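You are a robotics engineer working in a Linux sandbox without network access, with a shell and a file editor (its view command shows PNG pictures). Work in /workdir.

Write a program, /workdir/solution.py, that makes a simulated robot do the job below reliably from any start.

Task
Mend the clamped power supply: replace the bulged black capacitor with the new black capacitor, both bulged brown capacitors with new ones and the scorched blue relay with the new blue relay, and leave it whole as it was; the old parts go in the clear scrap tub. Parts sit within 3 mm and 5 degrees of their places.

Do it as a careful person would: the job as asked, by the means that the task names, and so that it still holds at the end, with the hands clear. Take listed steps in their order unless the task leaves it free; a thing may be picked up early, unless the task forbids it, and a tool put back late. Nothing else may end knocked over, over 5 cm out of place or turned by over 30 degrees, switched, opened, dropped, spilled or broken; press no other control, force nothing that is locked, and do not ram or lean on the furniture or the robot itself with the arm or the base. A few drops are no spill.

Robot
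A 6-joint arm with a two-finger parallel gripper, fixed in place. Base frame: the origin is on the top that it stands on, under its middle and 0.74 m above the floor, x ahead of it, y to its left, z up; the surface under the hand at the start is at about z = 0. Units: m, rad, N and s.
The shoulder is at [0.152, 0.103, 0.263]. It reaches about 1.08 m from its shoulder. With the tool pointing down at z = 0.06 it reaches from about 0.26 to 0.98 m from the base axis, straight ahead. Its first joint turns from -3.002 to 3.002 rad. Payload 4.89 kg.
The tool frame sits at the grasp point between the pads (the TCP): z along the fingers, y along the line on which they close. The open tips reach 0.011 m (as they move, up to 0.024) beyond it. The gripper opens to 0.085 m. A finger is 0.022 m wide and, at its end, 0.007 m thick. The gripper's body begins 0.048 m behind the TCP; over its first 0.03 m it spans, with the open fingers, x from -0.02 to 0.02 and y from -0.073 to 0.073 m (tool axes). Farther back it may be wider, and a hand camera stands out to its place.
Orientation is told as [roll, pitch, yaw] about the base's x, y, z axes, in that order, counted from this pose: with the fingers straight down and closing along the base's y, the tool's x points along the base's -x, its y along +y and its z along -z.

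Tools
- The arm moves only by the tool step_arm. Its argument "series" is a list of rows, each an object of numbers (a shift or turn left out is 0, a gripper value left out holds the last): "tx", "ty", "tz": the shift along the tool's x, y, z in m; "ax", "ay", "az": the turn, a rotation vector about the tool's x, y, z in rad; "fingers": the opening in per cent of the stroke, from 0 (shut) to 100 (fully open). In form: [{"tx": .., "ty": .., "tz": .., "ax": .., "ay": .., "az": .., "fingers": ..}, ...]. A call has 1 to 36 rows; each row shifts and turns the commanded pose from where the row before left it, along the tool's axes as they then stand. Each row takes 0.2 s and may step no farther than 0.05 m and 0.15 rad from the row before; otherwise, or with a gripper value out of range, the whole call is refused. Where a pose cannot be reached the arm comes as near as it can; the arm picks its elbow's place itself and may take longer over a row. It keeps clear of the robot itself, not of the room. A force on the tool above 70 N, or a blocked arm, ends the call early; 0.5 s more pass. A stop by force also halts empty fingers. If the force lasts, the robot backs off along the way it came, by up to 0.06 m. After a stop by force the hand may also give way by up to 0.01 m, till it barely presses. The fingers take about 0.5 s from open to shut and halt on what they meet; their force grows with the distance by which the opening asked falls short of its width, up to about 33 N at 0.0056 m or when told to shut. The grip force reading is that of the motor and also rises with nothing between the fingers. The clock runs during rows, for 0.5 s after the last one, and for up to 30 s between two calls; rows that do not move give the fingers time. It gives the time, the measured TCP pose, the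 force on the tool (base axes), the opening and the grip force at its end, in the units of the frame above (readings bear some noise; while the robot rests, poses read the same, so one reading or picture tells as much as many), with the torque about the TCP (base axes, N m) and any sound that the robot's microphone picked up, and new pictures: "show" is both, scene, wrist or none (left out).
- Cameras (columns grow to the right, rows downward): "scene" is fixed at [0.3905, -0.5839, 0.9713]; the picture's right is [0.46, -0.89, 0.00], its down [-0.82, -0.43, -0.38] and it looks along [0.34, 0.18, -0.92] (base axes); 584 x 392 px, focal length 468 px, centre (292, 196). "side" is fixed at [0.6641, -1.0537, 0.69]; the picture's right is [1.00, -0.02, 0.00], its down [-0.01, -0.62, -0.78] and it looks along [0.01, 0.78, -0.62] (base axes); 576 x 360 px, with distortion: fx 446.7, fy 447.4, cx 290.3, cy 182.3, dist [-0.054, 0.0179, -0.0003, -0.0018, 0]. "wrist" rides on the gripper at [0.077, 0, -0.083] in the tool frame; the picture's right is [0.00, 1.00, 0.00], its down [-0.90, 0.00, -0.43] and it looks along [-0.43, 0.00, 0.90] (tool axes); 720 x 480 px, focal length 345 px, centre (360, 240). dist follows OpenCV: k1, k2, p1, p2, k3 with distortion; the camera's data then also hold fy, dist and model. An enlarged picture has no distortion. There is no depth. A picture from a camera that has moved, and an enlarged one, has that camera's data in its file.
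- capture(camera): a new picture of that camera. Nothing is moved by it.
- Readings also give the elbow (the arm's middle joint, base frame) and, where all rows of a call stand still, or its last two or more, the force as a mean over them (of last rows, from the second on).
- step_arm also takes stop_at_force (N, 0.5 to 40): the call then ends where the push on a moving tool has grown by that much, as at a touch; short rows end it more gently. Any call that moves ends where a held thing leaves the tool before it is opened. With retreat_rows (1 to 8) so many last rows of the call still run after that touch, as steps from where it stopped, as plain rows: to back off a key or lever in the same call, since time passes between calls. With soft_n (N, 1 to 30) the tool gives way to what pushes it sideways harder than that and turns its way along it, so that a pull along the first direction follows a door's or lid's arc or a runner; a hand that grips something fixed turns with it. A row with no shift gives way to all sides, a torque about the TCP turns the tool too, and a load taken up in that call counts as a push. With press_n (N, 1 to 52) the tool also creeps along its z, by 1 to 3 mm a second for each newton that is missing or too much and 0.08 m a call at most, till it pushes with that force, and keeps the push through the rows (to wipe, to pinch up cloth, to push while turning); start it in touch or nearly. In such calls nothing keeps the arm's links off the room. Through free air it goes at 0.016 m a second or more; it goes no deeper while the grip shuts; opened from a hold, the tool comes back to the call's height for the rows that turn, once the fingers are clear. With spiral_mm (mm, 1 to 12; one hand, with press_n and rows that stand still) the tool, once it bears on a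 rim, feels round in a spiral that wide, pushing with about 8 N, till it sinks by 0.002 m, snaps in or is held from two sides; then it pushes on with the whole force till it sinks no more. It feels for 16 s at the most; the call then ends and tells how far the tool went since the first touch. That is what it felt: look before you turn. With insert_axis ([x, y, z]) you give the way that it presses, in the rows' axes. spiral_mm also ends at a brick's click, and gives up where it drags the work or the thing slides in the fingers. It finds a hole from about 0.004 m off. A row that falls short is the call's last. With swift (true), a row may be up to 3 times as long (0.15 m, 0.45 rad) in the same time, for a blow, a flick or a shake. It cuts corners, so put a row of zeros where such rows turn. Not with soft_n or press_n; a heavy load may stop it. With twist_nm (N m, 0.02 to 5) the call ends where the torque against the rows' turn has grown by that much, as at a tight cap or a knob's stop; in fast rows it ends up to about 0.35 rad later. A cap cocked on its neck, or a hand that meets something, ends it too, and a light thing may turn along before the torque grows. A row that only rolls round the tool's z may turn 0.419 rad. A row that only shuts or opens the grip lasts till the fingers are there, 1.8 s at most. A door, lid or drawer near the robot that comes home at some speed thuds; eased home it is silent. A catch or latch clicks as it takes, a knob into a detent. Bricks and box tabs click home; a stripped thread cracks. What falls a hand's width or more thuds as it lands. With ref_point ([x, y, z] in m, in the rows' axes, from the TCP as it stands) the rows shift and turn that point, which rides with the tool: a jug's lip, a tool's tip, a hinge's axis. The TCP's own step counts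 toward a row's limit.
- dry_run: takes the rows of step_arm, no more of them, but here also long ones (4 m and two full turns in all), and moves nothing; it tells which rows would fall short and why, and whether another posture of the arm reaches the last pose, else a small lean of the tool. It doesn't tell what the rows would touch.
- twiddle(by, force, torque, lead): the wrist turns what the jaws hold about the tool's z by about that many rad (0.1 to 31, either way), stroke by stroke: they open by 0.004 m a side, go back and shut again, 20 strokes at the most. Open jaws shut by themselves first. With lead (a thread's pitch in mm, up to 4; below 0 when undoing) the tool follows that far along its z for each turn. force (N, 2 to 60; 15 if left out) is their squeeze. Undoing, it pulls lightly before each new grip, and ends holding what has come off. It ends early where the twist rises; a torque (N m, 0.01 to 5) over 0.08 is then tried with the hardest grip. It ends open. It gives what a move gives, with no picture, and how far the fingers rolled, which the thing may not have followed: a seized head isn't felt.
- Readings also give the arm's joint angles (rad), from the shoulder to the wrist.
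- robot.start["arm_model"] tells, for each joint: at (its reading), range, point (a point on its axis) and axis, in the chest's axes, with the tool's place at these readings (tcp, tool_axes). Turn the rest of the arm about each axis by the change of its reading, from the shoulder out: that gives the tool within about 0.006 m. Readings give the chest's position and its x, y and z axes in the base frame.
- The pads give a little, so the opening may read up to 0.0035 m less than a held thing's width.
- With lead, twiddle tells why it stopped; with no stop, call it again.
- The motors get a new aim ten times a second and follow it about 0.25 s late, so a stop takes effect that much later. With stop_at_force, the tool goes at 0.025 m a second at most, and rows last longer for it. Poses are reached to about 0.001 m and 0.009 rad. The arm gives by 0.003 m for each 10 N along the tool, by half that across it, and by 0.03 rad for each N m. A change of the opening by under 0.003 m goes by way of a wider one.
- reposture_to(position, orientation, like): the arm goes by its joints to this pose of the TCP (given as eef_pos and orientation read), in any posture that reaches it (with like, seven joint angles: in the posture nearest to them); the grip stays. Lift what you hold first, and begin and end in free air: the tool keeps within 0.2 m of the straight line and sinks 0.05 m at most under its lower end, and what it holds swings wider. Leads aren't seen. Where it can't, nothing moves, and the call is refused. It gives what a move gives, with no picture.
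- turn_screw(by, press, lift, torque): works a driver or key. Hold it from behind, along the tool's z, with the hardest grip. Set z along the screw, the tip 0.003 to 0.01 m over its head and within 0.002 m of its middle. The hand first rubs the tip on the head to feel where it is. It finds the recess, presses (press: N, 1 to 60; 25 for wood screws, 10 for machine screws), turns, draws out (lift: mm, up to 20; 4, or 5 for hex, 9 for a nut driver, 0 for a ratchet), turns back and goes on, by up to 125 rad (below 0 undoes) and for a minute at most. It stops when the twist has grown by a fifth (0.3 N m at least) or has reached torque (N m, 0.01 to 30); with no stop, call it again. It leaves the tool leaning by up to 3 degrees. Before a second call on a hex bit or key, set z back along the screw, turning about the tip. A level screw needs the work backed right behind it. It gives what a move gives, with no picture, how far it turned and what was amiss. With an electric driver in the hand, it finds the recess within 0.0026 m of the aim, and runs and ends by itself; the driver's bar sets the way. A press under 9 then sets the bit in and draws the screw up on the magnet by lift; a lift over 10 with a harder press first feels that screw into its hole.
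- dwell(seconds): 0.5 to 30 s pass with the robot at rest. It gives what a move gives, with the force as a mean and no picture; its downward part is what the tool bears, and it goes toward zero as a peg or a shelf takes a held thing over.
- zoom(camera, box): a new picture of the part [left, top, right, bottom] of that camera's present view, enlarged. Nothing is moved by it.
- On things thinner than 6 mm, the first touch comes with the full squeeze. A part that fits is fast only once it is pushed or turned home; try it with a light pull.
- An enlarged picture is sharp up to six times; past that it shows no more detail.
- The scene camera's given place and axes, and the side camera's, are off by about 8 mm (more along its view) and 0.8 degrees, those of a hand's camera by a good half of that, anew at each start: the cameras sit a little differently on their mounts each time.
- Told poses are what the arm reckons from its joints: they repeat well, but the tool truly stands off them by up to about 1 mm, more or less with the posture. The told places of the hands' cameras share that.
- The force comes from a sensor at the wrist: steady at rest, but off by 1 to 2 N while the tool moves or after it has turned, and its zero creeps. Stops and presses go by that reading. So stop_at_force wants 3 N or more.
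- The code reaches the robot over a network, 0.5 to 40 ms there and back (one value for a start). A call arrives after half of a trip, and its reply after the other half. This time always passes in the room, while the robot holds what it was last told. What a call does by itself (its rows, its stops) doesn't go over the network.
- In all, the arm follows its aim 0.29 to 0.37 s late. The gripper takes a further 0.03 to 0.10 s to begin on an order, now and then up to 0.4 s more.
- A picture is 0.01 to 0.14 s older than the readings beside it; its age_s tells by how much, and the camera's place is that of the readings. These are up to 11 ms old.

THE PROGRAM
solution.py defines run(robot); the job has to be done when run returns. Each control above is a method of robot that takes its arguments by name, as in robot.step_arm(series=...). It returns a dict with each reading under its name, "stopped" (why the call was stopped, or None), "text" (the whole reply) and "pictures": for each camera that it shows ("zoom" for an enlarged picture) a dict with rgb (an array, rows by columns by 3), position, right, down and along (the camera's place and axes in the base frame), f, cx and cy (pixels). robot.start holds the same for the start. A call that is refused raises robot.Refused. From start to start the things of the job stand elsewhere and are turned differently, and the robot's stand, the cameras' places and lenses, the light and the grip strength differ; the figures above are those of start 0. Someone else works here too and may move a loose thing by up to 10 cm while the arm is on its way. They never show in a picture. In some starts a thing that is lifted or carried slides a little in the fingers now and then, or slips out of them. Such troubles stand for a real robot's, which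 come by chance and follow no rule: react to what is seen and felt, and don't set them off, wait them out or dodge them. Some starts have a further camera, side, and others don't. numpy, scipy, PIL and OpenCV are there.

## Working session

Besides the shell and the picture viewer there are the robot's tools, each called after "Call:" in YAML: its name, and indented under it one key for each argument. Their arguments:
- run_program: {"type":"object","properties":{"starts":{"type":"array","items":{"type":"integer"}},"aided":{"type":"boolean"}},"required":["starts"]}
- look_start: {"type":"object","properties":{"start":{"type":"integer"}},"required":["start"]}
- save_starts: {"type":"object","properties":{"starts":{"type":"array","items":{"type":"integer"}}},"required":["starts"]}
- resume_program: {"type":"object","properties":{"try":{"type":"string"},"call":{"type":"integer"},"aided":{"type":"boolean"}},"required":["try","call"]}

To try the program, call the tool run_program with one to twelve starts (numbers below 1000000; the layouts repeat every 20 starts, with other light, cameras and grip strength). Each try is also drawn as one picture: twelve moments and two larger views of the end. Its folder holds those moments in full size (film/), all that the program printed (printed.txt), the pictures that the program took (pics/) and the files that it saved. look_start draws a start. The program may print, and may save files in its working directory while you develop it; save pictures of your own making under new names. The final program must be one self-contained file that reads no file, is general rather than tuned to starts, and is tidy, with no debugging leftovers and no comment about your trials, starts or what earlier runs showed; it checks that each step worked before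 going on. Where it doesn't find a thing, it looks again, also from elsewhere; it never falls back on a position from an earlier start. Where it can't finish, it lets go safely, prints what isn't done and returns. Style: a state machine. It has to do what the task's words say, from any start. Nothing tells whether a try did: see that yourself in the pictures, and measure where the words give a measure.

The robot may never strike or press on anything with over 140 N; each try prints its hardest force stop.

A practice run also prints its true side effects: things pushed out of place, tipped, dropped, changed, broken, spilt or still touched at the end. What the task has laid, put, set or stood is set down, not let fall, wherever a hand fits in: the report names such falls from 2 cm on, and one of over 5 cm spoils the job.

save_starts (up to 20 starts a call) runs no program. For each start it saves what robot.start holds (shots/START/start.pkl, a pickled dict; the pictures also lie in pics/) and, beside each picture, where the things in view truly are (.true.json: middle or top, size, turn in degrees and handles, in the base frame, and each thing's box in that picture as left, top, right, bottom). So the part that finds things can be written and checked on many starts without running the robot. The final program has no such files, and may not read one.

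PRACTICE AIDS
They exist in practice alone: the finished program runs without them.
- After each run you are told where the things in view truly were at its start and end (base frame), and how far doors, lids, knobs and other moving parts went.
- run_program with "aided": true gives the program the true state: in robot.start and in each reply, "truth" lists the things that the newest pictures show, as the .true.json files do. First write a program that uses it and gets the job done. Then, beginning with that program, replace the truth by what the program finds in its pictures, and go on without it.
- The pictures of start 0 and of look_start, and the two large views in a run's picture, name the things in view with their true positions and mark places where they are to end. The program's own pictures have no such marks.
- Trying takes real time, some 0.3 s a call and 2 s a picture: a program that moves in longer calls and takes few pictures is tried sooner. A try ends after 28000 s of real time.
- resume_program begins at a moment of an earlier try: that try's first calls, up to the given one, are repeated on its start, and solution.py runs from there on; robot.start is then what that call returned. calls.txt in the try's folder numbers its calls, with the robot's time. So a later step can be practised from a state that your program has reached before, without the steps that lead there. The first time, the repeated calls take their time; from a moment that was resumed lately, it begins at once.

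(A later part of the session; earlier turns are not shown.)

```bash
cd /workdir; wc -l src/*.py debug_tail.py; grep -v ' hyp ' runs/008_start0/log.txt | cut -c1-210
```

```text
  234 src/a_base.py
  201 src/b_view.py
  199 src/c_things.py
  225 src/d_plan.py
  267 src/e_sight.py
  518 src/f_states.py
   64 debug_tail.py
 1708 total
[0s c0 p0] STATE locate None
[1s c2 p1] STATE calibrate None
[30s c18 p9] calib [-0.55 -2.05  3.18] [-5.37  5.64 -1.55] 0.15829986928720197 [4, 5, 4, 6, 5, 6, 6]
[30s c18 p9] STATE survey None
[47s c30 p15] furniture (250, 163) [250. 161.   0.] 6 0.35
[47s c30 p15] furniture (250, 18) [250.  18.  -0.] 0 0.96
[47s c30 p15] furniture (100, 280) [198. 282.   0.] 0 0.47
[47s c30 p15] places [[28.0, -66.0], [346.0, -54.0], [152.0, -44.0], [132.0, -122.0], [-186.0, 226.0], [-186.0, 174.0], [-186.0, 248.0], [-186.0, 138.0], [-186.0, 98.0]]
[54s c34 p17] spoilt blue relay [[0.38999998569488525, 0.7099999785423279], [0.9399999976158142, 0.8700000047683716]]
[54s c34 p17] found new blue relay loose [ 30.4 -66.5  17. ] ax[0.0, 0.0, 1.0] yaw69.9 TRUE new  d[ 0.8  0.5 -0.4] dyaw-0.0 tilt0
[62s c38 p19] spoilt black capacitor [[0.05999999865889549, 0.05999999865889549], [0.0, 0.0]]
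[62s c38 p19] found new black capacitor loose [346.7 -58.3  23.5] ax[-0.0, 0.001, 1.0] yaw112.2 TRUE new  d[ 0.4 -0.2 -0.4] dyaw0.3 tilt0
[72s c46 p23] spoilt brown capacitor [[0.0, 0.0], [0.03999999910593033, 0.029999999329447746]]
[72s c46 p23] found new brown capacitor loose [ 133.7 -120.9   21.1] ax[-0.0, -0.0, 1.0] yaw-121.9 TRUE new  d[ 0.5 -0.   0.2] dyaw0.1 tilt0
[107s c67 p33] STATE comb None
[156s c99 p49] spoilt brown capacitor [[0.0, 0.0], [0.0, 0.0]]
[156s c99 p49] found new brown capacitor loose [152.  -47.9  21. ] ax[0.0, 0.0, 1.0] yaw149.1 TRUE new  d[ 0.  -0.2  0.1] dyaw0.1 tilt0
[156s c99 p49] STATE choose None
[156s c99 p49] STATE take old black capacitor
[156s c99 p49] grasp 30 6 0 False [-0.   -0.   -6.62]
[168s c103 p49] heard ['heard: pop']
[168s c103 p49] lifted 0.03 [ 0.3  0.  -1.1] True
[168s c103 p49] STATE scrap old black capacitor
[171s c105 p50] tub 0.64 3.0
[177s c107 p50] set down [0.13 0.43 0.11] [ 0.3 -0.4  0.6] True
[177s c108 p51] tub 0.29 3.8
[181s c110 p51] STATE choose old black capacitor
[181s c110 p51] STATE take new black capacitor
[181s c110 p51] grasp 30 6 0 True [-0.01  0.   -6.62]
[186s c112 p52] follow black capacitor 0.86
[186s c112 p52] spoilt black capacitor [[0.07999999821186066, 0.07999999821186066]]
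[186s c112 p52] sighted [346.8 -58.4  23.5] ax[-0.0, 0.001, 1.0] yaw112.2 TRUE new  d[ 0.5 -0.3 -0.3] dyaw0.3 tilt0
[186s c112 p52] grasp 30 6 0 True [-0.01  0.   -6.62]
[191s c115 p53] follow black capacitor 0.83
[191s c115 p53] spoilt black capacitor [[0.05999999865889549, 0.05999999865889549]]
[191s c115 p53] sighted [346.7 -58.3  23.6] ax[-0.001, 0.001, 1.0] yaw112.2 TRUE new  d[ 0.5 -0.2 -0.3] dyaw0.3 tilt0
[191s c115 p53] centre [-0.04  0.12  0.03]
[194s c118 p53] lifted 0.03 [ 0.3 -0.1 -0.6] False
[194s c118 p53] STATE insert new black capacitor
[199s c120 p54]   inhand [-0.06  0.15 -0.01] [ 0.03 -0.01  0.24] 0.78 0.44
[199s c120 p54]   inhand [ 0.29  0.29 -0.65] [ 0.53 -0.1   0.15] 0.88 0.81
[199s c120 p54]   inhand [ 0.29  0.29 -0.65] [ 0.53 -0.1   0.15] 0.88 0.81
[199s c120 p54] held [-54.4   9.5  93.2] ax[0.001, 0.005, 1.0] yaw-0.1 TRUE new  d[0.5 0.3 0.3] dyaw-0.1 tilt0
[199s c120 p54] socket [0.12 0.21 0.  ] 0.95 68.05291082442122
[203s c122 p54] aim [ 0.29  0.63 -0.42] [-2.55  4.   -0.02]
[206s c123 p54] press 3.38 [ 0.7 -0.5 -0.4] False True
[208s c124 p54] heard ['heard: snap']
[208s c124 p54] press 1.48 [ 1.7 -0.2 -5.1] True True
[212s c126 p54] STATE check new black capacitor
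[212s c127 p55] verify C1 [-0.43  0.05  1.34] [ 0.07  0.05 -0.12] 0.89
[212s c127 p55] STATE choose new black capacitor
[212s c127 p55] STATE take old brown capacitor
[212s c127 p55] grasp 22 6 0 False [-0.    0.   -0.87]
[220s c131 p55] heard ['heard: pop']
[220s c131 p55] lifted 0.0221 [-0.1 -0.6 -0.7] True
[220s c131 p55] STATE scrap old brown capacitor
[222s c133 p56] tub 0.74 2.3
[229s c135 p56] set down [ 0.33 -0.23  0.15] [ 0.2 -0.1  0.4] True
[229s c136 p57] tub 0.53 2.0
[232s c138 p57] STATE choose old brown capacitor
[232s c138 p57] STATE take new brown capacitor
[232s c138 p57] grasp 22 6 0 True [ 0.   -0.   -0.87]
[238s c140 p58] follow brown capacitor 0.86
[238s c140 p58] spoilt brown capacitor [[0.09000000357627869, 0.07999999821186066]]
[238s c140 p58] sighted [152.4 -47.6  21. ] ax[-0.0, 0.0, 1.0] yaw148.7 TRUE new  d[ 0.5 -0.3  0.1] dyaw-0.3 tilt0
[238s c140 p58] grasp 22 6 0 True [-0.   -0.   -0.87]
[243s c143 p59] follow brown capacitor 0.87
[243s c143 p59] spoilt brown capacitor [[0.07999999821186066, 0.07000000029802322]]
[243s c143 p59] sighted [151.8 -47.7  21. ] ax[-0.0, 0.0, 1.0] yaw149.0 TRUE new  d[0.  0.  0.2] dyaw0.0 tilt0
[243s c143 p59] centre [-0.45  0.29  0.03]
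[247s c146 p59] lifted 0.0215 [-0.1  0.3 -0.7] False
[247s c146 p59] STATE insert new brown capacitor
[252s c148 p60]   inhand [-0.07  0.09 -0.01] [-0.03 -0.01 -1.49] 0.74 0.51
[252s c148 p60]   inhand [ 0.3  -0.03 -0.91] [-0.19 -0.18 -0.92] 0.95 0.89
[252s c148 p60]   inhand [ 1.31  0.01 -1.99] [-0.08 -1.08 -1.14] 0.89 0.81
[252s c148 p60] held [47.5  4.3 90.7] ax[0.002, -0.003, 1.0] yaw0.8 TRUE new  d[0.9 0.6 0.9] dyaw0.9 tilt0
[252s c148 p60] socket [0.04 0.29 0.  ] 0.97 70.02852920595976
[257s c150 p60] aim [0.22 0.39 0.04] [-1.08 -2.5  -0.43]
[258s c151 p60] press 7.24 [-1.6  2.1 -0.1] False True
[259s c153 p61]   inhand [-0.03 -0.07 -0.  ] [ 0.01 -0.01 -0.2 ] 0.96 0.9
[259s c153 p61]   inhand [ 0.08 -0.07 -0.15] [ 0.05 -0.   -0.15] 0.94 0.9
[259s c153 p61]   inhand [-0.28 -0.05  0.21] [ 0.04  0.27 -0.24] 0.96 0.88
[259s c153 p61] held [48.1  3.7 57.6] ax[0.001, -0.001, 1.0] yaw0.2 TRUE new  d[ 1.  -0.2  0.8] dyaw1.3 tilt0
[262s c155 p61] aim [-0.01  0.57  0.35] [-5.52 -3.56 -4.99]
[264s c156 p61] press 6.65 [-1.   0.8 -1.3] False True
[265s c158 p62]   inhand [0.04 0.01 0.  ] [-0.01 -0.   -0.41] 0.91 0.85
[265s c158 p62]   inhand [ 0.11 -0.02 -0.07] [ 0.14  0.52 -0.13] 0.93 0.89
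[265s c158 p62]   inhand [ 0.11 -0.02 -0.07] [ 0.14  0.52 -0.13] 0.93 0.89
[265s c158 p62] held [48.2  5.  57.9] ax[-0.002, 0.003, 1.0] yaw0.6 TRUE new  d[0.9 0.6 1. ] dyaw0.7 tilt1
[267s c160 p62] aim [-0.65  0.42  0.  ] [ 3.95 -0.   -2.78]
[270s c161 p62] press 5.9 [0.  0.6 0.2] False True
[271s c163 p63]   inhand [0.05 0.   0.  ] [-0.01 -0.01 -0.31] 0.88 0.83
[271s c163 p63]   inhand [ 0.14 -0.04 -0.04] [0.2  0.58 0.13] 0.91 0.87
[271s c163 p63]   inhand [ 1.1   0.02 -1.06] [ 0.23 -0.45 -0.27] 0.88 0.72
[271s c163 p63] held [45.4  3.6 57.2] ax[-0.007, -0.002, 1.0] yaw0.3 TRUE new  d[0.9 0.5 1.3] dyaw1.3 tilt1
[273s c165 p63] aim [ 0.32 -0.06 -0.04] [-1.76 -0.07 -0.33]
[275s c166 p63] press 6.26 [-0.7 -1.1  0.6] False True
[276s c168 p64]   inhand [-0.06  0.03 -0.01] [-0.   -0.01  0.22] 0.92 0.84
[276s c168 p64]   inhand [-0.04  0.01 -0.16] [0.05 0.47 0.42] 0.92 0.89
[276s c168 p64]   inhand [-0.36  0.02  0.16] [-0.    0.64  0.34] 0.94 0.88
[276s c168 p64] held [46.2  6.7 56.3] ax[-0.002, 0.001, 1.0] yaw-0.3 TRUE new  d[0.7 0.2 0.4] dyaw0.8 tilt1
[279s c170 p64] aim [-0.13 -0.28 -0.8 ] [10.42 -3.19  3.77]
[281s c171 p64] press 5.8 [-0.2  1.3  0.8] False True
[282s c173 p65]   inhand [-0.01 -0.08 -0.  ] [ 0.02 -0.01 -0.66] 0.9 0.77
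[282s c173 p65]   inhand [-0.01 -0.12 -0.08] [ 0.25  0.48 -0.21] 0.94 0.86
[282s c173 p65]   inhand [-0.57 -0.06  0.5 ] [ 0.17  0.89 -0.6 ] 0.92 0.75
[282s c173 p65] held [47.7  2.6 57.1] ax[0.002, 0.004, 1.0] yaw-0.1 TRUE new  d[0.8 0.2 1.2] dyaw0.9 tilt1
[285s c175 p65] aim [ 0.26 -0.82 -0.42] [ 1.73 -3.21  6.47]
[287s c176 p65] press 6.48 [-1.9  0.8 -0.5] False True
[288s c178 p66]   inhand [ 0.01  0.1  -0.  ] [-0.01  0.01  0.71] 0.93 0.88
[288s c178 p66]   inhand [-0.04  0.09 -0.  ] [-0.02  0.54  0.74] 0.93 0.89
[288s c178 p66]   inhand [-0.27  0.09  0.23] [-0.06  0.68  0.75] 0.94 0.89
[288s c178 p66] held [50.5  4.2 57.8] ax[-0.004, 0.002, 1.0] yaw-1.0 TRUE new  d[1.  0.3 0.9] dyaw0.0 tilt1
[290s c180 p66] aim [-0.37  0.15 -0.18] [-4.06 -1.68  1.04]
[292s c181 p66] press 6.52 [ 3.7 -1.5 -1.1] False True
[294s c183 p67]   inhand [-0.07 -0.03 -0.01] [-0.03  0.   -0.61] 0.92 0.87
[294s c183 p67]   inhand [-0.08 -0.05 -0.1 ] [-0.01  0.31 -0.45] 0.93 0.9
[294s c183 p67]   inhand [-0.08 -0.05 -0.1 ] [-0.01  0.31 -0.45] 0.93 0.9
[294s c183 p67] held [44.2  3.6 57.2] ax[0.006, -0.002, 1.0] yaw0.7 TRUE new  d[0.1 0.4 0.4] dyaw0.7 tilt1
[294s c183 p67] PRINT insert: the new brown capacitor does not go into C7
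[294s c183 p67] STATE restage new brown capacitor
[297s c185 p68]   inhand [ 0.    0.03 -0.  ] [-0.04  0.01  0.1 ] 0.95 0.89
[297s c185 p68]   inhand [-0.03  0.02 -0.02] [-0.05  0.36  0.18] 0.96 0.9
[297s c185 p68]   inhand [-0.77  0.01  0.76] [0.03 0.93 0.52] 0.98 0.91
[297s c185 p68] held [  49.2 -190.    51.9] ax[-0.004, 0.004, 1.0] yaw-0.3 TRUE new  d[ 0.9 -0.2  1.1] dyaw0.7 tilt1
[302s c188 p68] set down [-0.01  0.08  0.53] [ 0.1 -0.1  0.2] True
[305s c190 p68] STATE choose new brown capacitor
[305s c190 p68] STATE take new brown capacitor
[305s c190 p68] grasp 22 6 0 True [-0.    0.   -0.87]
[307s c192 p69] follow brown capacitor 0.95
[307s c192 p69] spoilt brown capacitor [[0.05999999865889549, 0.05999999865889549]]
[307s c192 p69] sighted [  49.1 -190.2   21. ] ax[0.0, 0.0, 1.0] yaw-1.1 TRUE new  d[ 0.6 -0.3  0.1] dyaw-0.0 tilt0
[307s c192 p69] grasp 22 6 0 True [-0.   -0.   -0.87]
[311s c195 p70] follow brown capacitor 0.96
[311s c195 p70] spoilt brown capacitor [[0.07999999821186066, 0.07999999821186066]]
[311s c195 p70] sighted [  49.3 -190.2   21. ] ax[0.0, 0.0, 1.0] yaw-0.9 TRUE new  d[ 0.8 -0.4  0.2] dyaw0.1 tilt0
[311s c195 p70] centre [ 0.2  -0.09  0.02]
[315s c198 p70] lifted 0.0221 [-0.5  0.3 -0.1] False
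[315s c198 p70] STATE insert new brown capacitor
[318s c200 p71]   inhand [-0.05 -0.02 -0.  ] [ 0.01 -0.   -0.01] 0.91 0.63
[318s c200 p71]   inhand [ 0.48 -0.02 -0.91] [0.16 0.06 0.18] 0.95 0.89
[318s c200 p71]   inhand [-4.22 -0.    2.48] [0.09 6.93 0.06] 0.56 0.38
[318s c200 p71] held [45.9  3.9 90.6] ax[0.003, 0.0, 1.0] yaw-0.1 TRUE new  d[0.5 0.3 0.7] dyaw-0.0 tilt1
[318s c200 p71] socket [-0.1   0.05 -0.  ] 0.97 69.66585039946996
[322s c202 p71] aim [ 0.92 -0.79  0.29] [ 3.16  3.2  -1.15]
[323s c203 p71] press 7.29 [-1.2  0.7 -0.3] False True
[325s c205 p72]   inhand [ 0.06 -0.07  0.  ] [0.   0.01 0.03] 0.93 0.91
[325s c205 p72]   inhand [ 0.14 -0.07 -0.05] [ 0.04 -0.03  0.06] 0.93 0.91
[325s c205 p72]   inhand [-5.75 -0.04  4.21] [0.05 8.53 0.02] 0.5 0.34
[325s c205 p72] held [47.1  4.1 57.8] ax[-0.002, 0.003, 1.0] yaw-0.0 TRUE new  d[ 0.5 -0.3  0.9] dyaw0.0 tilt0
[327s c207 p72] aim [ 0.29 -0.11 -0.25] [-0.32 -7.26  0.31]
[329s c208 p72] press 6.05 [-0.4 -0.2  0.8] False True
[330s c210 p73]   inhand [ 0.07 -0.14  0.01] [ 0.02  0.01 -0.03] 0.92 0.9
[330s c210 p73]   inhand [ 0.11 -0.14 -0.  ] [0.13 0.09 0.05] 0.93 0.9
[330s c210 p73]   inhand [-5.72 -0.08  4.23] [ 0.22  8.55 -0.03] 0.51 0.35
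[330s c210 p73] held [47.9  4.7 57.1] ax[0.002, 0.003, 1.0] yaw0.0 TRUE new  d[0.5 0.5 1.3] dyaw0.1 tilt1
[333s c212 p73] aim [-0.61 -0.5  -0.36] [ 3.83 -4.03 -0.17]
[335s c213 p73] press 3.64 [ 0.4 -0.7  0. ] False True
[338s c214 p73] heard ['heard: snap']
[338s c214 p73] press 0.74 [-0.1 -0.5  0.3] True True
[340s c216 p73] STATE check new brown capacitor
[340s c217 p74] verify C7 [-0.29 -0.04  0.76] [-0.11  0.03 -0.1 ] 0.87
[340s c217 p74] STATE choose new brown capacitor
[340s c217 p74] STATE take old brown capacitor
[340s c217 p74] grasp 22 6 0 False [-0.    0.   -0.87]
[348s c221 p74] heard ['heard: pop']
[348s c221 p74] lifted 0.0221 [ 0.3 -0.9 -0.9] True
[348s c221 p74] STATE scrap old brown capacitor
[352s c223 p75] tub 0.69 1.3
[359s c225 p75] set down [ 0.28 -0.19 -0.12] [0.1 0.  0.4] True
[359s c226 p76] tub 0.64 1.5
[362s c228 p76] STATE choose old brown capacitor
[362s c228 p76] STATE take new brown capacitor
[362s c228 p76] grasp 22 6 0 True [-0.    0.   -0.87]
[369s c230 p77] follow brown capacitor 0.94
[369s c230 p77] spoilt brown capacitor [[0.07999999821186066, 0.07999999821186066]]
[369s c230 p77] sighted [ 133.5 -121.2   21.1] ax[-0.001, -0.001, 1.0] yaw-121.8 TRUE new  d[ 0.1 -0.1  0.2] dyaw0.3 tilt0
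[369s c230 p77] grasp 22 6 0 True [-0.01  0.   -0.87]
[374s c233 p78] follow brown capacitor 0.95
[374s c233 p78] spoilt brown capacitor [[0.07999999821186066, 0.07999999821186066]]
[374s c233 p78] sighted [ 133.4 -121.1   21.1] ax[-0.001, -0.001, 1.0] yaw-121.6 TRUE new  d[0.1 0.1 0.2] dyaw0.4 tilt0
[374s c233 p78] centre [-0.01  0.16  0.02]
[378s c236 p78] lifted 0.0221 [-0.6  0.1 -0.8] False
[378s c236 p78] STATE insert new brown capacitor
[382s c238 p79]   inhand [-0.01 -0.02 -0.  ] [ 0.   -0.   -0.48] 0.6 0.37
[382s c238 p79]   inhand [ 0.22 -0.02 -1.06] [ 0.1  -0.07 -0.36] 0.96 0.88
[382s c238 p79]   inhand [-4.41  0.    2.26] [ 0.13  6.66 -0.38] 0.58 0.4
[382s c238 p79] held [79.1  4.3 89.8] ax[-0.0, 0.004, 1.0] yaw0.4 TRUE new  d[0.3 0.2 0.9] dyaw0.4 tilt0
[382s c238 p79] socket [-0.18  0.09 -0.  ] 0.97 69.4792731721028
[386s c240 p79] aim [-0.04 -0.06 -0.2 ] [ 2.32 -5.29 -2.8 ]
[389s c241 p79] press 5.0 [-0.4  0.2 -0.1] False True
[390s c243 p80]   inhand [-0.04 -0.17 -0.01] [ 0.01 -0.   -0.08] 0.96 0.89
[390s c243 p80]   inhand [ 0.   -0.17 -0.08] [ 0.09 -0.   -0.04] 0.95 0.89
[390s c243 p80]   inhand [-0.43 -0.14  0.34] [ 0.13  0.39 -0.14] 0.97 0.89
[390s c243 p80] held [80.2  4.4 57.1] ax[-0.004, 0.005, 1.0] yaw0.0 TRUE new  d[0.1 0.5 1.2] dyaw0.1 tilt0
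[392s c245 p80] aim [-0.3  -0.11 -0.18] [ 4.23 -3.05  0.65]
[394s c246 p80] press 6.52 [-0.6  0.8  0.6] False True
[395s c248 p81]   inhand [-0.07 -0.   -0.01] [-0.   -0.01  0.18] 0.96 0.9
[395s c248 p81]   inhand [ 0.03 -0.01 -0.16] [-0.03 -0.05  0.17] 0.95 0.89
[395s c248 p81]   inhand [ 0.03 -0.01 -0.16] [-0.03 -0.05  0.17] 0.95 0.89
[395s c248 p81] held [81.3  4.3 56.8] ax[0.002, 0.005, 1.0] yaw-0.1 TRUE new  d[0.8 0.7 0.9] dyaw-0.1 tilt1
[398s c250 p81] aim [-0.28 -0.25 -0.44] [ 0.64 -3.81 -2.47]
[400s c251 p81] press 3.76 [ 0.6 -1.3  0.4] False True
[403s c252 p81] heard ['heard: snap']
[403s c252 p81] press 0.76 [ 0.  -0.3  0.5] True True
[406s c254 p81] STATE check new brown capacitor
[406s c255 p82] verify C8 [-0.39 -0.    0.71] [ 0.04 -0.02 -0.09] 0.9
[406s c255 p82] STATE choose new brown capacitor
[406s c255 p82] STATE take old blue relay
[406s c255 p82] grasp 16 6 0 False [-0.   -0.    5.54]
[413s c259 p82] heard ['heard: pop']
[413s c259 p82] lifted 0.0158 [-0.2  0.3 -0.9] True
[413s c259 p82] STATE scrap old blue relay
[416s c261 p83] tub 0.71 1.6
[423s c263 p83] set down [ 0.43  0.1  -0.23] [-0.5 -0.5  0.6] True
[423s c264 p84] tub 0.7 1.9
[426s c266 p84] STATE choose old blue relay
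[426s c266 p84] STATE take new blue relay
[426s c266 p84] grasp 16 6 0 True [-0.    0.    5.54]
[429s c268 p85] follow blue relay 0.95
[429s c268 p85] spoilt blue relay [[0.8799999952316284, 0.9700000286102295]]
[429s c268 p85] sighted [ 30.8 -66.1  17. ] ax[0.0, 0.001, 1.0] yaw70.0 TRUE new  d[ 1.4  0.5 -0.3] dyaw0.1 tilt0
[429s c268 p85] grasp 16 6 0 True [-0.01  0.    5.54]
[434s c271 p86] follow blue relay 0.94
[434s c271 p86] spoilt blue relay [[0.5400000214576721, 0.7599999904632568]]
[434s c271 p86] sighted [ 30.8 -66.5  17. ] ax[0.0, 0.002, 1.0] yaw70.1 TRUE new  d[ 1.1  0.2 -0.3] dyaw0.1 tilt0
[434s c271 p86] centre [-0.27 -0.34  0.01]
[436s c273 p86] lifted 0.0158 [-0.1  0.3 -0.8] False
[436s c273 p86] STATE insert new blue relay
[440s c275 p87]   inhand [-0.05 -0.07 -0.  ] [ 0.03 -0.01 -0.03] 0.8 0.36
[440s c275 p87]   inhand [ 0.08 -0.04 -0.51] [ 0.03  0.69 -0.03] 0.81 0.83
[440s c275 p87]   inhand [-2.22  0.    2.85] [ 0.01  2.08 -0.01] 0.72 0.73
[440s c275 p87] held [ 0.1 -0.2 87.7] ax[0.019, 0.0, 1.0] yaw0.1 TRUE new  d[ 0.1 -0.1  0.3] dyaw0.2 tilt1
[440s c275 p87] socket [0.03 0.04 0.  ] 0.97 66.34686430291653
[444s c277 p87] aim [ 0.08 -0.37  0.58] [0.22 7.48 1.75]
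[447s c278 p87] heard ['heard: snap']
[447s c278 p87] press 0.78 [ 0.6  0.6 -0.7] True True
[450s c280 p87] STATE check new blue relay
[450s c281 p88] verify RL1 [-0.05 -0.05  0.57] [0.14 0.28 0.04] 0.97
[450s c281 p88] STATE choose new blue relay
[450s c281 p88] STATE inspect new blue relay
[453s c283 p89] verify C1 [ 0.11 -0.06  1.34] [0.21 0.11 0.04] 0.91
[455s c285 p90] verify C7 [ 0.08 -0.21  0.67] [0.15 0.17 0.06] 0.83
[457s c287 p91] verify C8 [-0.09 -0.15  0.57] [0.15 0.05 0.09] 0.82
[459s c289 p92] verify RL1 [0.23 0.28 0.1 ] [-0.07  0.63  0.37] 0.99
[459s c289 p92] STATE finish new blue relay
[461s c290 p92] PRINT The power supply is mended.
```

View /workdir/runs/008_start0/film.png

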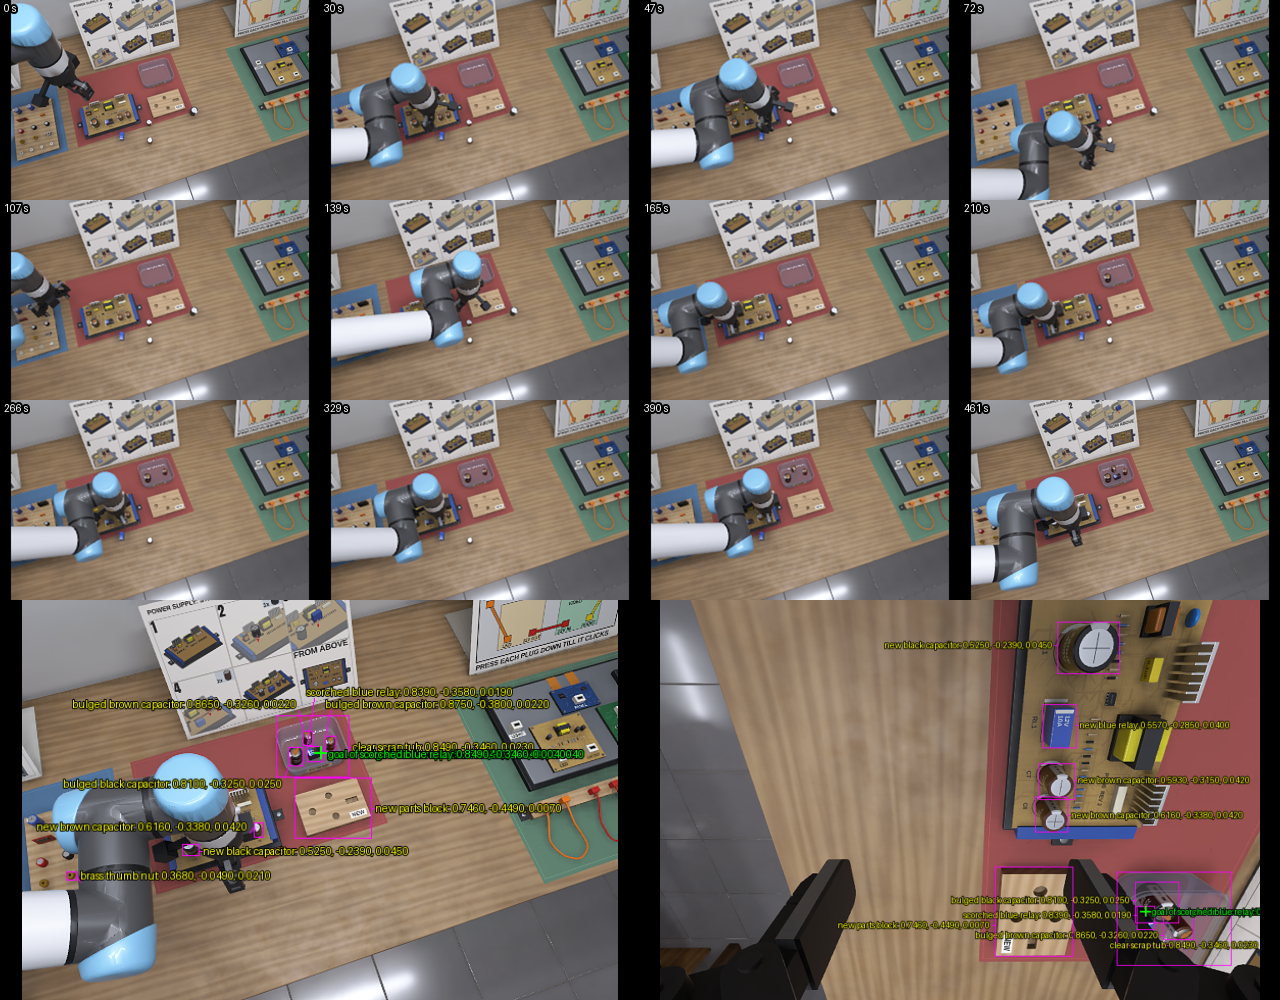

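```bash
cd /workdir && cat src/a_base.py && cat src/b_view.py
```

```text
"""Mends the clamped power supply: swaps its three capacitors and its relay.

Lengths are in metres and angles in radians.  The station frame has its origin on the bench
under the relay's place, x along the row of parts (away from the black capacitor) and y toward
the instruction card.  A part's frame has its origin in the middle of its top face, z up and
its white stripe toward -x.
"""
import functools
import itertools
from dataclasses import dataclass

import cv2
import numpy as np
from scipy.optimize import least_squares
from scipy.spatial.transform import Rotation

UP = np.array([0.0, 0.0, 1.0])
FINGERS_DOWN = np.diag([-1.0, 1.0, -1.0])
STROKE = 0.085
MM = 0.001


class Trouble(Exception):
    """A step did not work."""


# ---------------------------------------------------------------------------- geometry

def wrap(angle):
    return (angle + np.pi) % (2 * np.pi) - np.pi


def unit(v):
    return v / np.maximum(np.linalg.norm(v, axis=-1, keepdims=True), 1e-12)


def rot_z(a):
    c, s = np.cos(a), np.sin(a)
    return np.array([[c, -s, 0.0], [s, c, 0.0], [0.0, 0.0, 1.0]])


def rot_y(a):
    c, s = np.cos(a), np.sin(a)
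    return np.array([[c, 0.0, s], [0.0, 1.0, 0.0], [-s, 0.0, c]])


def rot_vec(v):
    return cv2.Rodrigues(np.asarray(v, float))[0]


def vec_of(R):
    return Rotation.from_matrix(R).as_rotvec()


def hand_axes(yaw, lean=0.0):
    """Tool axes with the camera behind the heading `yaw` and the fingers leaning ahead by `lean`."""
    return rot_z(yaw) @ rot_y(-lean) @ FINGERS_DOWN


def grid(*axes):
    return np.stack(np.meshgrid(*axes, indexing="ij"), -1).reshape(-1, len(axes))


def circle(radius, z=0.0, n=72):
    a = np.arange(n) * 2 * np.pi / n
    return np.c_[radius * np.cos(a), radius * np.sin(a), np.full(n, z)]


class Pose:
    """A place `p` and axes `R`."""

    def __init__(self, p=(0.0, 0.0, 0.0), R=np.eye(3)):
        self.p, self.R = np.array(p, float), np.array(R, float)

    def __matmul__(self, other):
        return Pose(self.p + self.R @ other.p, self.R @ other.R)

    def inv(self):
        return Pose(-self.R.T @ self.p, self.R.T)

    def out(self, points):
        """From this frame into its parent."""
        return np.asarray(points, float) @ self.R.T + self.p

    def into(self, points):
        return (np.asarray(points, float) - self.p) @ self.R

    def shifted(self, d):
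        return Pose(self.p + d, self.R)

    def at_height(self, z):
        return Pose([self.p[0], self.p[1], z], self.R)

    def nudged(self, x):
        """Shifted and turned by the six numbers `x`, in its own axes."""
        return self @ Pose(x[:3], rot_vec(x[3:6]))

    @property
    def yaw(self):
        return float(np.arctan2(-self.R[0, 1], self.R[1, 1]))


def level(x, y, z, yaw):
    return Pose([x, y, z], rot_z(yaw))


# ---------------------------------------------------------------------------- the arm

class Kinematics:
    """Closed-form joint angles of the arm in the posture in which it starts."""

    def __init__(self, start):
        model = start["arm_model"]
        point = np.array(model["point"])
        self.foot = np.array(start["chest position"]) + point[0]
        side = np.array(model["axis"][1])
        link = [b - a for a, b in zip(point[2:], point[3:])]
        self.upper, self.fore = (np.linalg.norm(v - side * (v @ side)) for v in link[:2])
        self.wrist = abs(link[3] @ model["axis"][5])
        self.offset = (point[6] - point[0]) @ side
        self.hand = (model["tcp"] - point[5]) @ model["axis"][6]
        self.range = np.array(model["range"])[[0, 1, 3, 4, 5, 6]]

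    def solve(self, pose, spare=0.002):
        """Joint angles and the corners of the arm, or None where the pose is out of reach."""
        x, z = pose.R[:, 0], pose.R[:, 2]
        outer = pose.p - self.hand * z - self.foot
        span = np.hypot(outer[0], outer[1])
        if span < 2 * self.offset:
            return None
        q1 = np.arctan2(outer[1], outer[0]) - np.arcsin(self.offset / span)
        ahead, side = rot_z(q1)[:, 0], rot_z(q1)[:, 1]
        if abs(z @ side) > 0.95:
            return None
        link = unit(np.cross(z, side))
        inner = outer - self.wrist * link
        r, h = inner @ ahead, inner[2]
        reach = np.hypot(r, h)
        if not 0.25 < reach < self.upper + self.fore - spare:
            return None
        q3 = np.arccos((reach ** 2 - self.upper ** 2 - self.fore ** 2) / (2 * self.upper * self.fore))
        q2 = np.arctan2(r, h) - np.arctan2(self.fore * np.sin(q3), self.upper + self.fore * np.cos(q3))
        q4 = q2 + q3 - np.arctan2(-link[2], link @ ahead)
        q6 = np.arctan2(-np.cross(link, x) @ z, -link @ x)
        q = np.array([q1, q2, q3, q4, np.arccos(z @ side), q6])
        if (q < self.range[:, 0] + 0.04).any() or (q > self.range[:, 1] - 0.04).any():
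            return None
        elbow = self.upper * (np.sin(q2) * ahead + np.cos(q2) * UP)
        return q, self.foot + np.array([elbow, r * ahead + h * UP, inner, outer])

    def reaches(self, pose, spare=0.002):
        return self.solve(pose, spare) is not None

    def bearing(self, p):
        """The heading of the arm when the hand hangs over `p`."""
        d = p - self.foot
        return np.arctan2(d[1], d[0]) - np.arcsin(self.offset / max(np.hypot(d[0], d[1]), 2 * self.offset))


def opening(width):
    return float(np.clip(100 * width / STROKE, 0, 100))


class Arm:
    """Straight moves of the hand, and the latest readings."""

    def __init__(self, robot):
        self.robot = robot
        self.kinematics = Kinematics(robot.start)
        self.offset = np.zeros(3)
        self.read(robot.start)

    def read(self, reply):
        self.reply = reply
        self.told = Pose(reply["eef_pos"], Rotation.from_euler("xyz", reply["orientation"]).as_matrix() @ FINGERS_DOWN)
        self.width = reply["gripper_width"]
        self.force = np.array(reply["wrist_force"])
        self.stopped = reply["stopped"]
        return reply

    @property
    def pose(self):
        return self.told.shifted(self.offset)

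    def anchor(self, p):
        """Ties the readings to the place `p` that the hand camera gives for the tool."""
        self.offset = p - self.told.p

    def send(self, rows, **options):
        for i in range(0, len(rows), 36):
            self.read(self.robot.step_arm(series=rows[i:i + 36], **options))
            if self.stopped:
                break

    def line(self, start, goal, step):
        """Poses from `start` to `goal`; the wrist turns the way round that its joint allows."""
        bearing = self.kinematics.bearing
        a, b = bearing(start.p), bearing(goal.p)
        turn = wrap(goal.yaw - start.yaw)
        if abs(turn) > 0.1:
            ends = [self.kinematics.solve(pose, 1e-5) for pose in (start, goal)]
            if all(ends):
                wanted = (ends[1][0][0] - ends[1][0][5]) - (ends[0][0][0] - ends[0][0][5])
            else:
                wanted = b + wrap(goal.yaw - b) - a - wrap(start.yaw - a)
            turn += 2 * np.pi * np.round((wanted - turn) / (2 * np.pi))
        rest = vec_of((rot_z(turn) @ start.R).T @ goal.R)
        n = int(max(1, np.ceil(np.linalg.norm(goal.p - start.p) / step),
                    np.ceil(np.hypot(abs(turn), np.linalg.norm(rest)) / 0.13)))
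        return [Pose(start.p + t * (goal.p - start.p), rot_z(t * turn) @ start.R @ rot_vec(t * rest))
                for t in np.arange(1, n + 1) / n]

    def rows_through(self, poses, width=None):
        rows, last = [], self.pose
        for pose in poses:
            step = last.inv() @ pose
            rows.append(dict(zip(("tx", "ty", "tz", "ax", "ay", "az"), map(float, [*step.p, *vec_of(step.R)]))))
            last = pose
        if width is not None:
            rows[0]["fingers"] = opening(width)
        return rows

    def move(self, *goals, width=None, step=0.04, rest=0, **options):
        """Goes through the goals in straight lines, then stands still for `rest` rows."""
        poses = [self.pose]
        for goal in goals:
            poses += self.line(poses[-1], goal, step)
        self.send(self.rows_through(poses[1:], width) + [{"tz": 0.0}] * rest, **options)

    def shift(self, d, **options):
        self.move(self.pose.shifted(np.asarray(d, float)), **options)

    def grip(self, width):
        self.send([{"fingers": opening(width)}])


# ---------------------------------------------------------------------------- pictures

BRIGHT, BLUE, RED = np.array([[1, 1, 1], [-3, 0, 3], [3, -3, 0]], np.float32) / 3
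SEEN = 0.55


def log_colour(rgb):
    return np.log(np.asarray(rgb, np.float32) + 10)


def sample(image, pixels):
    """Values of `image` at fractional pixels; zero outside."""
    flat = np.clip(pixels, -9, 9999).reshape(-1, 2).astype(np.float32)
    n = len(flat)
    padded = np.zeros((n // 1024 * 1024 + 1024, 2), np.float32)
    padded[:n] = flat
    values = cv2.remap(image, padded.reshape(-1, 1024, 2), None, cv2.INTER_LINEAR)
    return values.reshape((-1,) + image.shape[2:])[:n].reshape(pixels.shape[:-1] + image.shape[2:])


def cells(frame, box, cell):
    """A raster of points on the plane of `frame`: columns along x, rows along y."""
    x, y = np.meshgrid(np.arange(box[0], box[2], cell), np.arange(box[1], box[3], cell))
    return frame.out(np.dstack([x, y, 0 * x]))


class View:
    """A picture with the pose of its camera (x right, y down, z along the view)."""

    def __init__(self, picture, correction=Pose()):
        axes = np.array([picture["right"], picture["down"], picture["along"]], float).T
        u, _, vt = np.linalg.svd(axes)
        self.told = Pose(picture["position"], u @ vt)
        self.pose = self.told @ correction
        self.rgb = np.ascontiguousarray(picture["rgb"], np.uint8)
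        self.f = np.array([picture["f"], picture.get("fy") or picture["f"]], float)
        self.centre = np.array([picture["cx"], picture["cy"]]) - 0.5
        self.size = np.array(self.rgb.shape[1::-1])
        self.mask = np.ones(self.rgb.shape[:2], np.float32)
        self.blurred = (None, None)

    def pixels(self, points):
        q = self.pose.into(points)
        return q[..., :2] / np.maximum(q[..., 2:], 1e-4) * self.f + self.centre

    def sees(self, points):
        return sample(self.mask, self.pixels(points)) > 0.99

    def hide(self, corners):
        """Leaves out the part of the picture that a convex body covers."""
        outline = cv2.convexHull(np.clip(self.pixels(corners), -1e5, 1e5).astype(np.int32))
        cv2.fillConvexPoly(self.mask, outline, 0.0)

    def smooth(self, place, length):
        """The picture blurred by about `length` at the distance of `place`."""
        pixels = length * self.f[0] / np.linalg.norm(place - self.pose.p)
        sigma = 1.4 ** np.round(np.log(np.clip(pixels, 0.5, 12)) / np.log(1.4))
        if sigma != self.blurred[0]:
            self.blurred = sigma, cv2.GaussianBlur(self.rgb.astype(np.float32), (0, 0), sigma)
        return self.blurred[1]


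# ---------------------------------------------------------------------------- shapes and their edges

def stroke(a, b, faces, higher, cue, weight, step):
    """Samples of a straight edge across which `cue` rises toward `higher`.

    It shows where exactly one of its two `faces` is turned to the camera.
    """
    a, b = np.array(a, float), np.array(b, float)
    length = np.linalg.norm(b - a)
    n = max(1, round(length / step))
    rest = np.r_[unit(b - a), higher, cue, faces[0], faces[1], weight * length / n]
    return np.c_[a + np.outer((np.arange(n) + 0.5) / n, b - a), np.tile(rest, (n, 1))]


def patch(corners, face, cue, weight=1.0, step=1.5, sides=None):
    """The border of a convex patch on a flat face; `cue` is higher inside."""
    corners = np.array(corners, float)
    middle, edges = corners.mean(0), []
    for i in range(len(corners)) if sides is None else sides:
        a, b = corners[i], corners[(i + 1) % len(corners)]
        inward = np.cross(face, b - a)
        edges.append(stroke(a, b, (face, np.zeros(3)), unit(inward * (inward @ (middle - a))), cue, weight, step))
    return np.vstack(edges)


def oblong(x0, x1, y0, y1, z):
    return [(x0, y0, z), (x1, y0, z), (x1, y1, z), (x0, y1, z)]


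def rounded(half_x, half_y, radius, n):
    """The outline of an oblong whose corners are rounded with `n` points each."""
    angles = (np.arange(4)[:, None] + (np.arange(n) + 0.5) / n).ravel() * np.pi / 2
    way = np.c_[np.cos(angles), np.sin(angles), 0 * angles]
    return np.sign(way) * [half_x - radius, half_y - radius, 0] + radius * way


def prism(outline, height, fillet, cue, weight=1.0, step=1.5):
    """The silhouette of a convex prism below z = 0 with rounded rims; `cue` is higher inside."""
    following = np.roll(outline, -1, 0)
    normals = unit(np.cross(following - outline, UP))
    edges = []
    for a, b, normal, before in zip(outline, following, normals, np.roll(normals, 1, 0)):
        edges.append(stroke(a - fillet * UP, a - (height - fillet) * UP, (normal, before),
                            -unit(normal + before), cue, weight, step))
        for angle in np.array([1, 3, 5, 7]) * np.pi / 8:
            upper, out, lower = (np.sin(t) * normal + np.cos(t) * UP for t in angle + np.array([-1, 0, 1]) * np.pi / 8)
            shift = fillet * (out - normal) - (fillet if out[2] > 0 else height - fillet) * UP
            edges.append(stroke(a + shift, b + shift, (upper, lower), -out, cue, weight, step))
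    return np.vstack(edges)


class Shape:
    """The edges by which a thing is known, given in millimetres in its own frame."""

    def __init__(self, *edges):
        table = np.vstack(edges)
        self.point, self.tangent, self.higher, self.cue = (table[:, i:i + 3] for i in (0, 3, 6, 9))
        self.point = self.point * MM
        self.faces, self.weight = table[:, 12:18].reshape(-1, 2, 3), table[:, 18]
        self.grazing = np.where(self.faces[:, 1].any(1), 0.0, 0.2)[:, None]

    def trace(self, pose, view, most=2000):
        """The edges that face the camera: their points, the way across them, cues and weights."""
        toward = unit(pose.into(view.pose.p) - self.point)
        facing = np.einsum("ni,nki->nk", toward, self.faces) > self.grazing
        keep = np.flatnonzero(facing[:, 0] != facing[:, 1])
        keep = keep[::len(keep) // most + 1]
        across = np.cross(toward[keep], self.tangent[keep])
        weight = self.weight[keep] * np.linalg.norm(across, axis=1)
        across = unit(across * np.sum(across * self.higher[keep], 1, keepdims=True))
        return pose.out(self.point[keep]), across @ pose.R.T, self.cue[keep].astype(np.float32), weight

    def scores(self, pose, views, reach, offsets=np.zeros((1, 3)), most=2000):
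        """How well the pictures show the edges within `reach`, up to 1, and how much edge was looked at.

        Both are given for each offset of the pose.
        """
        total, seen, whole = 0.0, 0.0, 1e-9
        for view in views:
            points, across, cue, weight = self.trace(pose, view, most)
            sides = [view.pixels(points + side * reach * across + offsets[:, None]) for side in (1, -1)]
            high, low = (log_colour(sample(view.smooth(pose.p, reach / 3), side)) for side in sides)
            shown = (sample(view.mask, sides[0]) * sample(view.mask, sides[1]) > 0.99) * weight
            rise = np.maximum(np.tanh(np.einsum("mni,ni->mn", high - low, cue) / 0.25), -0.5)
            total, seen, whole = total + (rise * shown).sum(1), seen + shown.sum(1), whole + weight.sum()
        return total / np.maximum(seen, 0.6 * whole), seen

    def score(self, pose, views, reach=0.3 * MM):
        return float(self.scores(pose, views, reach)[0][0])

    def evidence(self, pose, views, reach=0.3 * MM):
        """Grows with each edge that is shown and shrinks with each that is not."""
        score, seen = self.scores(pose, views, reach)
        return float((score[0] - 0.4) * seen[0])

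    def search(self, poses, offsets, views, reach):
        """The best of the poses, each tried at all offsets."""
        table = np.array([self.scores(pose, views, reach, offsets, most=90)[0] for pose in poses])
        i, j = np.unravel_index(table.argmax(), table.shape)
        return poses[i].shifted(offsets[j])

    def misses(self, pose, view, reach):
        """How far across each edge the picture shows it, and how much that counts."""
        points, across, cue, weight = self.trace(pose, view)
        along = np.cross(across, unit(points - view.pose.p))
        step = reach / 8
        offsets = np.arange(-11, 12) * step
        line = points[:, None] + offsets[:, None] * across[:, None]
        image = view.smooth(pose.p, step)
        colour = sum(sample(image, view.pixels(line + t * 0.3 * MM * along[:, None])) for t in (-1, 0, 1)) / 3
        level = np.einsum("nki,ni->nk", log_colour(colour), cue)
        rise = level[:, 4:-2] - level[:, 2:-4]
        peak = np.argmax(rise * np.exp(-0.7 * (offsets[3:-3] / reach) ** 2), 1) + 3
        row = np.arange(len(points))
        near = peak[:, None] + np.arange(-3, 4)
        window = colour[row[:, None], near]
        slope = np.maximum(np.einsum("nki,ni->nk", np.diff(window, axis=1), window[:, 5] - window[:, 1]), 0) ** 2
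        miss = offsets[peak] + step * (slope @ np.arange(-2.5, 3)) / (slope.sum(1) + 1e-9)
        strength = np.tanh(np.maximum(level[row, peak + 2] - level[row, peak - 2], 0) / 0.25) ** 2
        return points, across, miss, weight * strength * view.sees(line[:, [3, -4]]).all(1)

    def fit(self, pose, views, slack, reaches, axes=np.eye(3), first=None):
        """Draws the pose onto the edges; `slack` is how far from `first` it may go along and about `axes`."""
        first = first or pose
        x = np.r_[(pose.p - first.p) @ axes, vec_of(pose.R @ first.R.T) @ axes]
        for reach in reaches:
            points, across, miss, weight = map(np.concatenate, zip(*(self.misses(pose, v, reach) for v in views)))
            rows = np.c_[across @ axes, np.cross(points - pose.p, across) @ axes]
            noise = reach / 4
            change = np.zeros(6)
            for spread in (4, 2, 1, 1):
                w = weight / (1 + ((miss - rows @ change) / (spread * noise)) ** 2) ** 2 / (9 * noise) ** 2
                change = np.linalg.solve(rows.T * w @ rows + np.diag(np.power(slack, -2.0)),
                                         rows.T * w @ miss - x / np.square(slack))
            x = x + change
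            pose = Pose(first.p + axes @ x[:3], rot_vec(axes @ x[3:]) @ first.R)
        return pose
```

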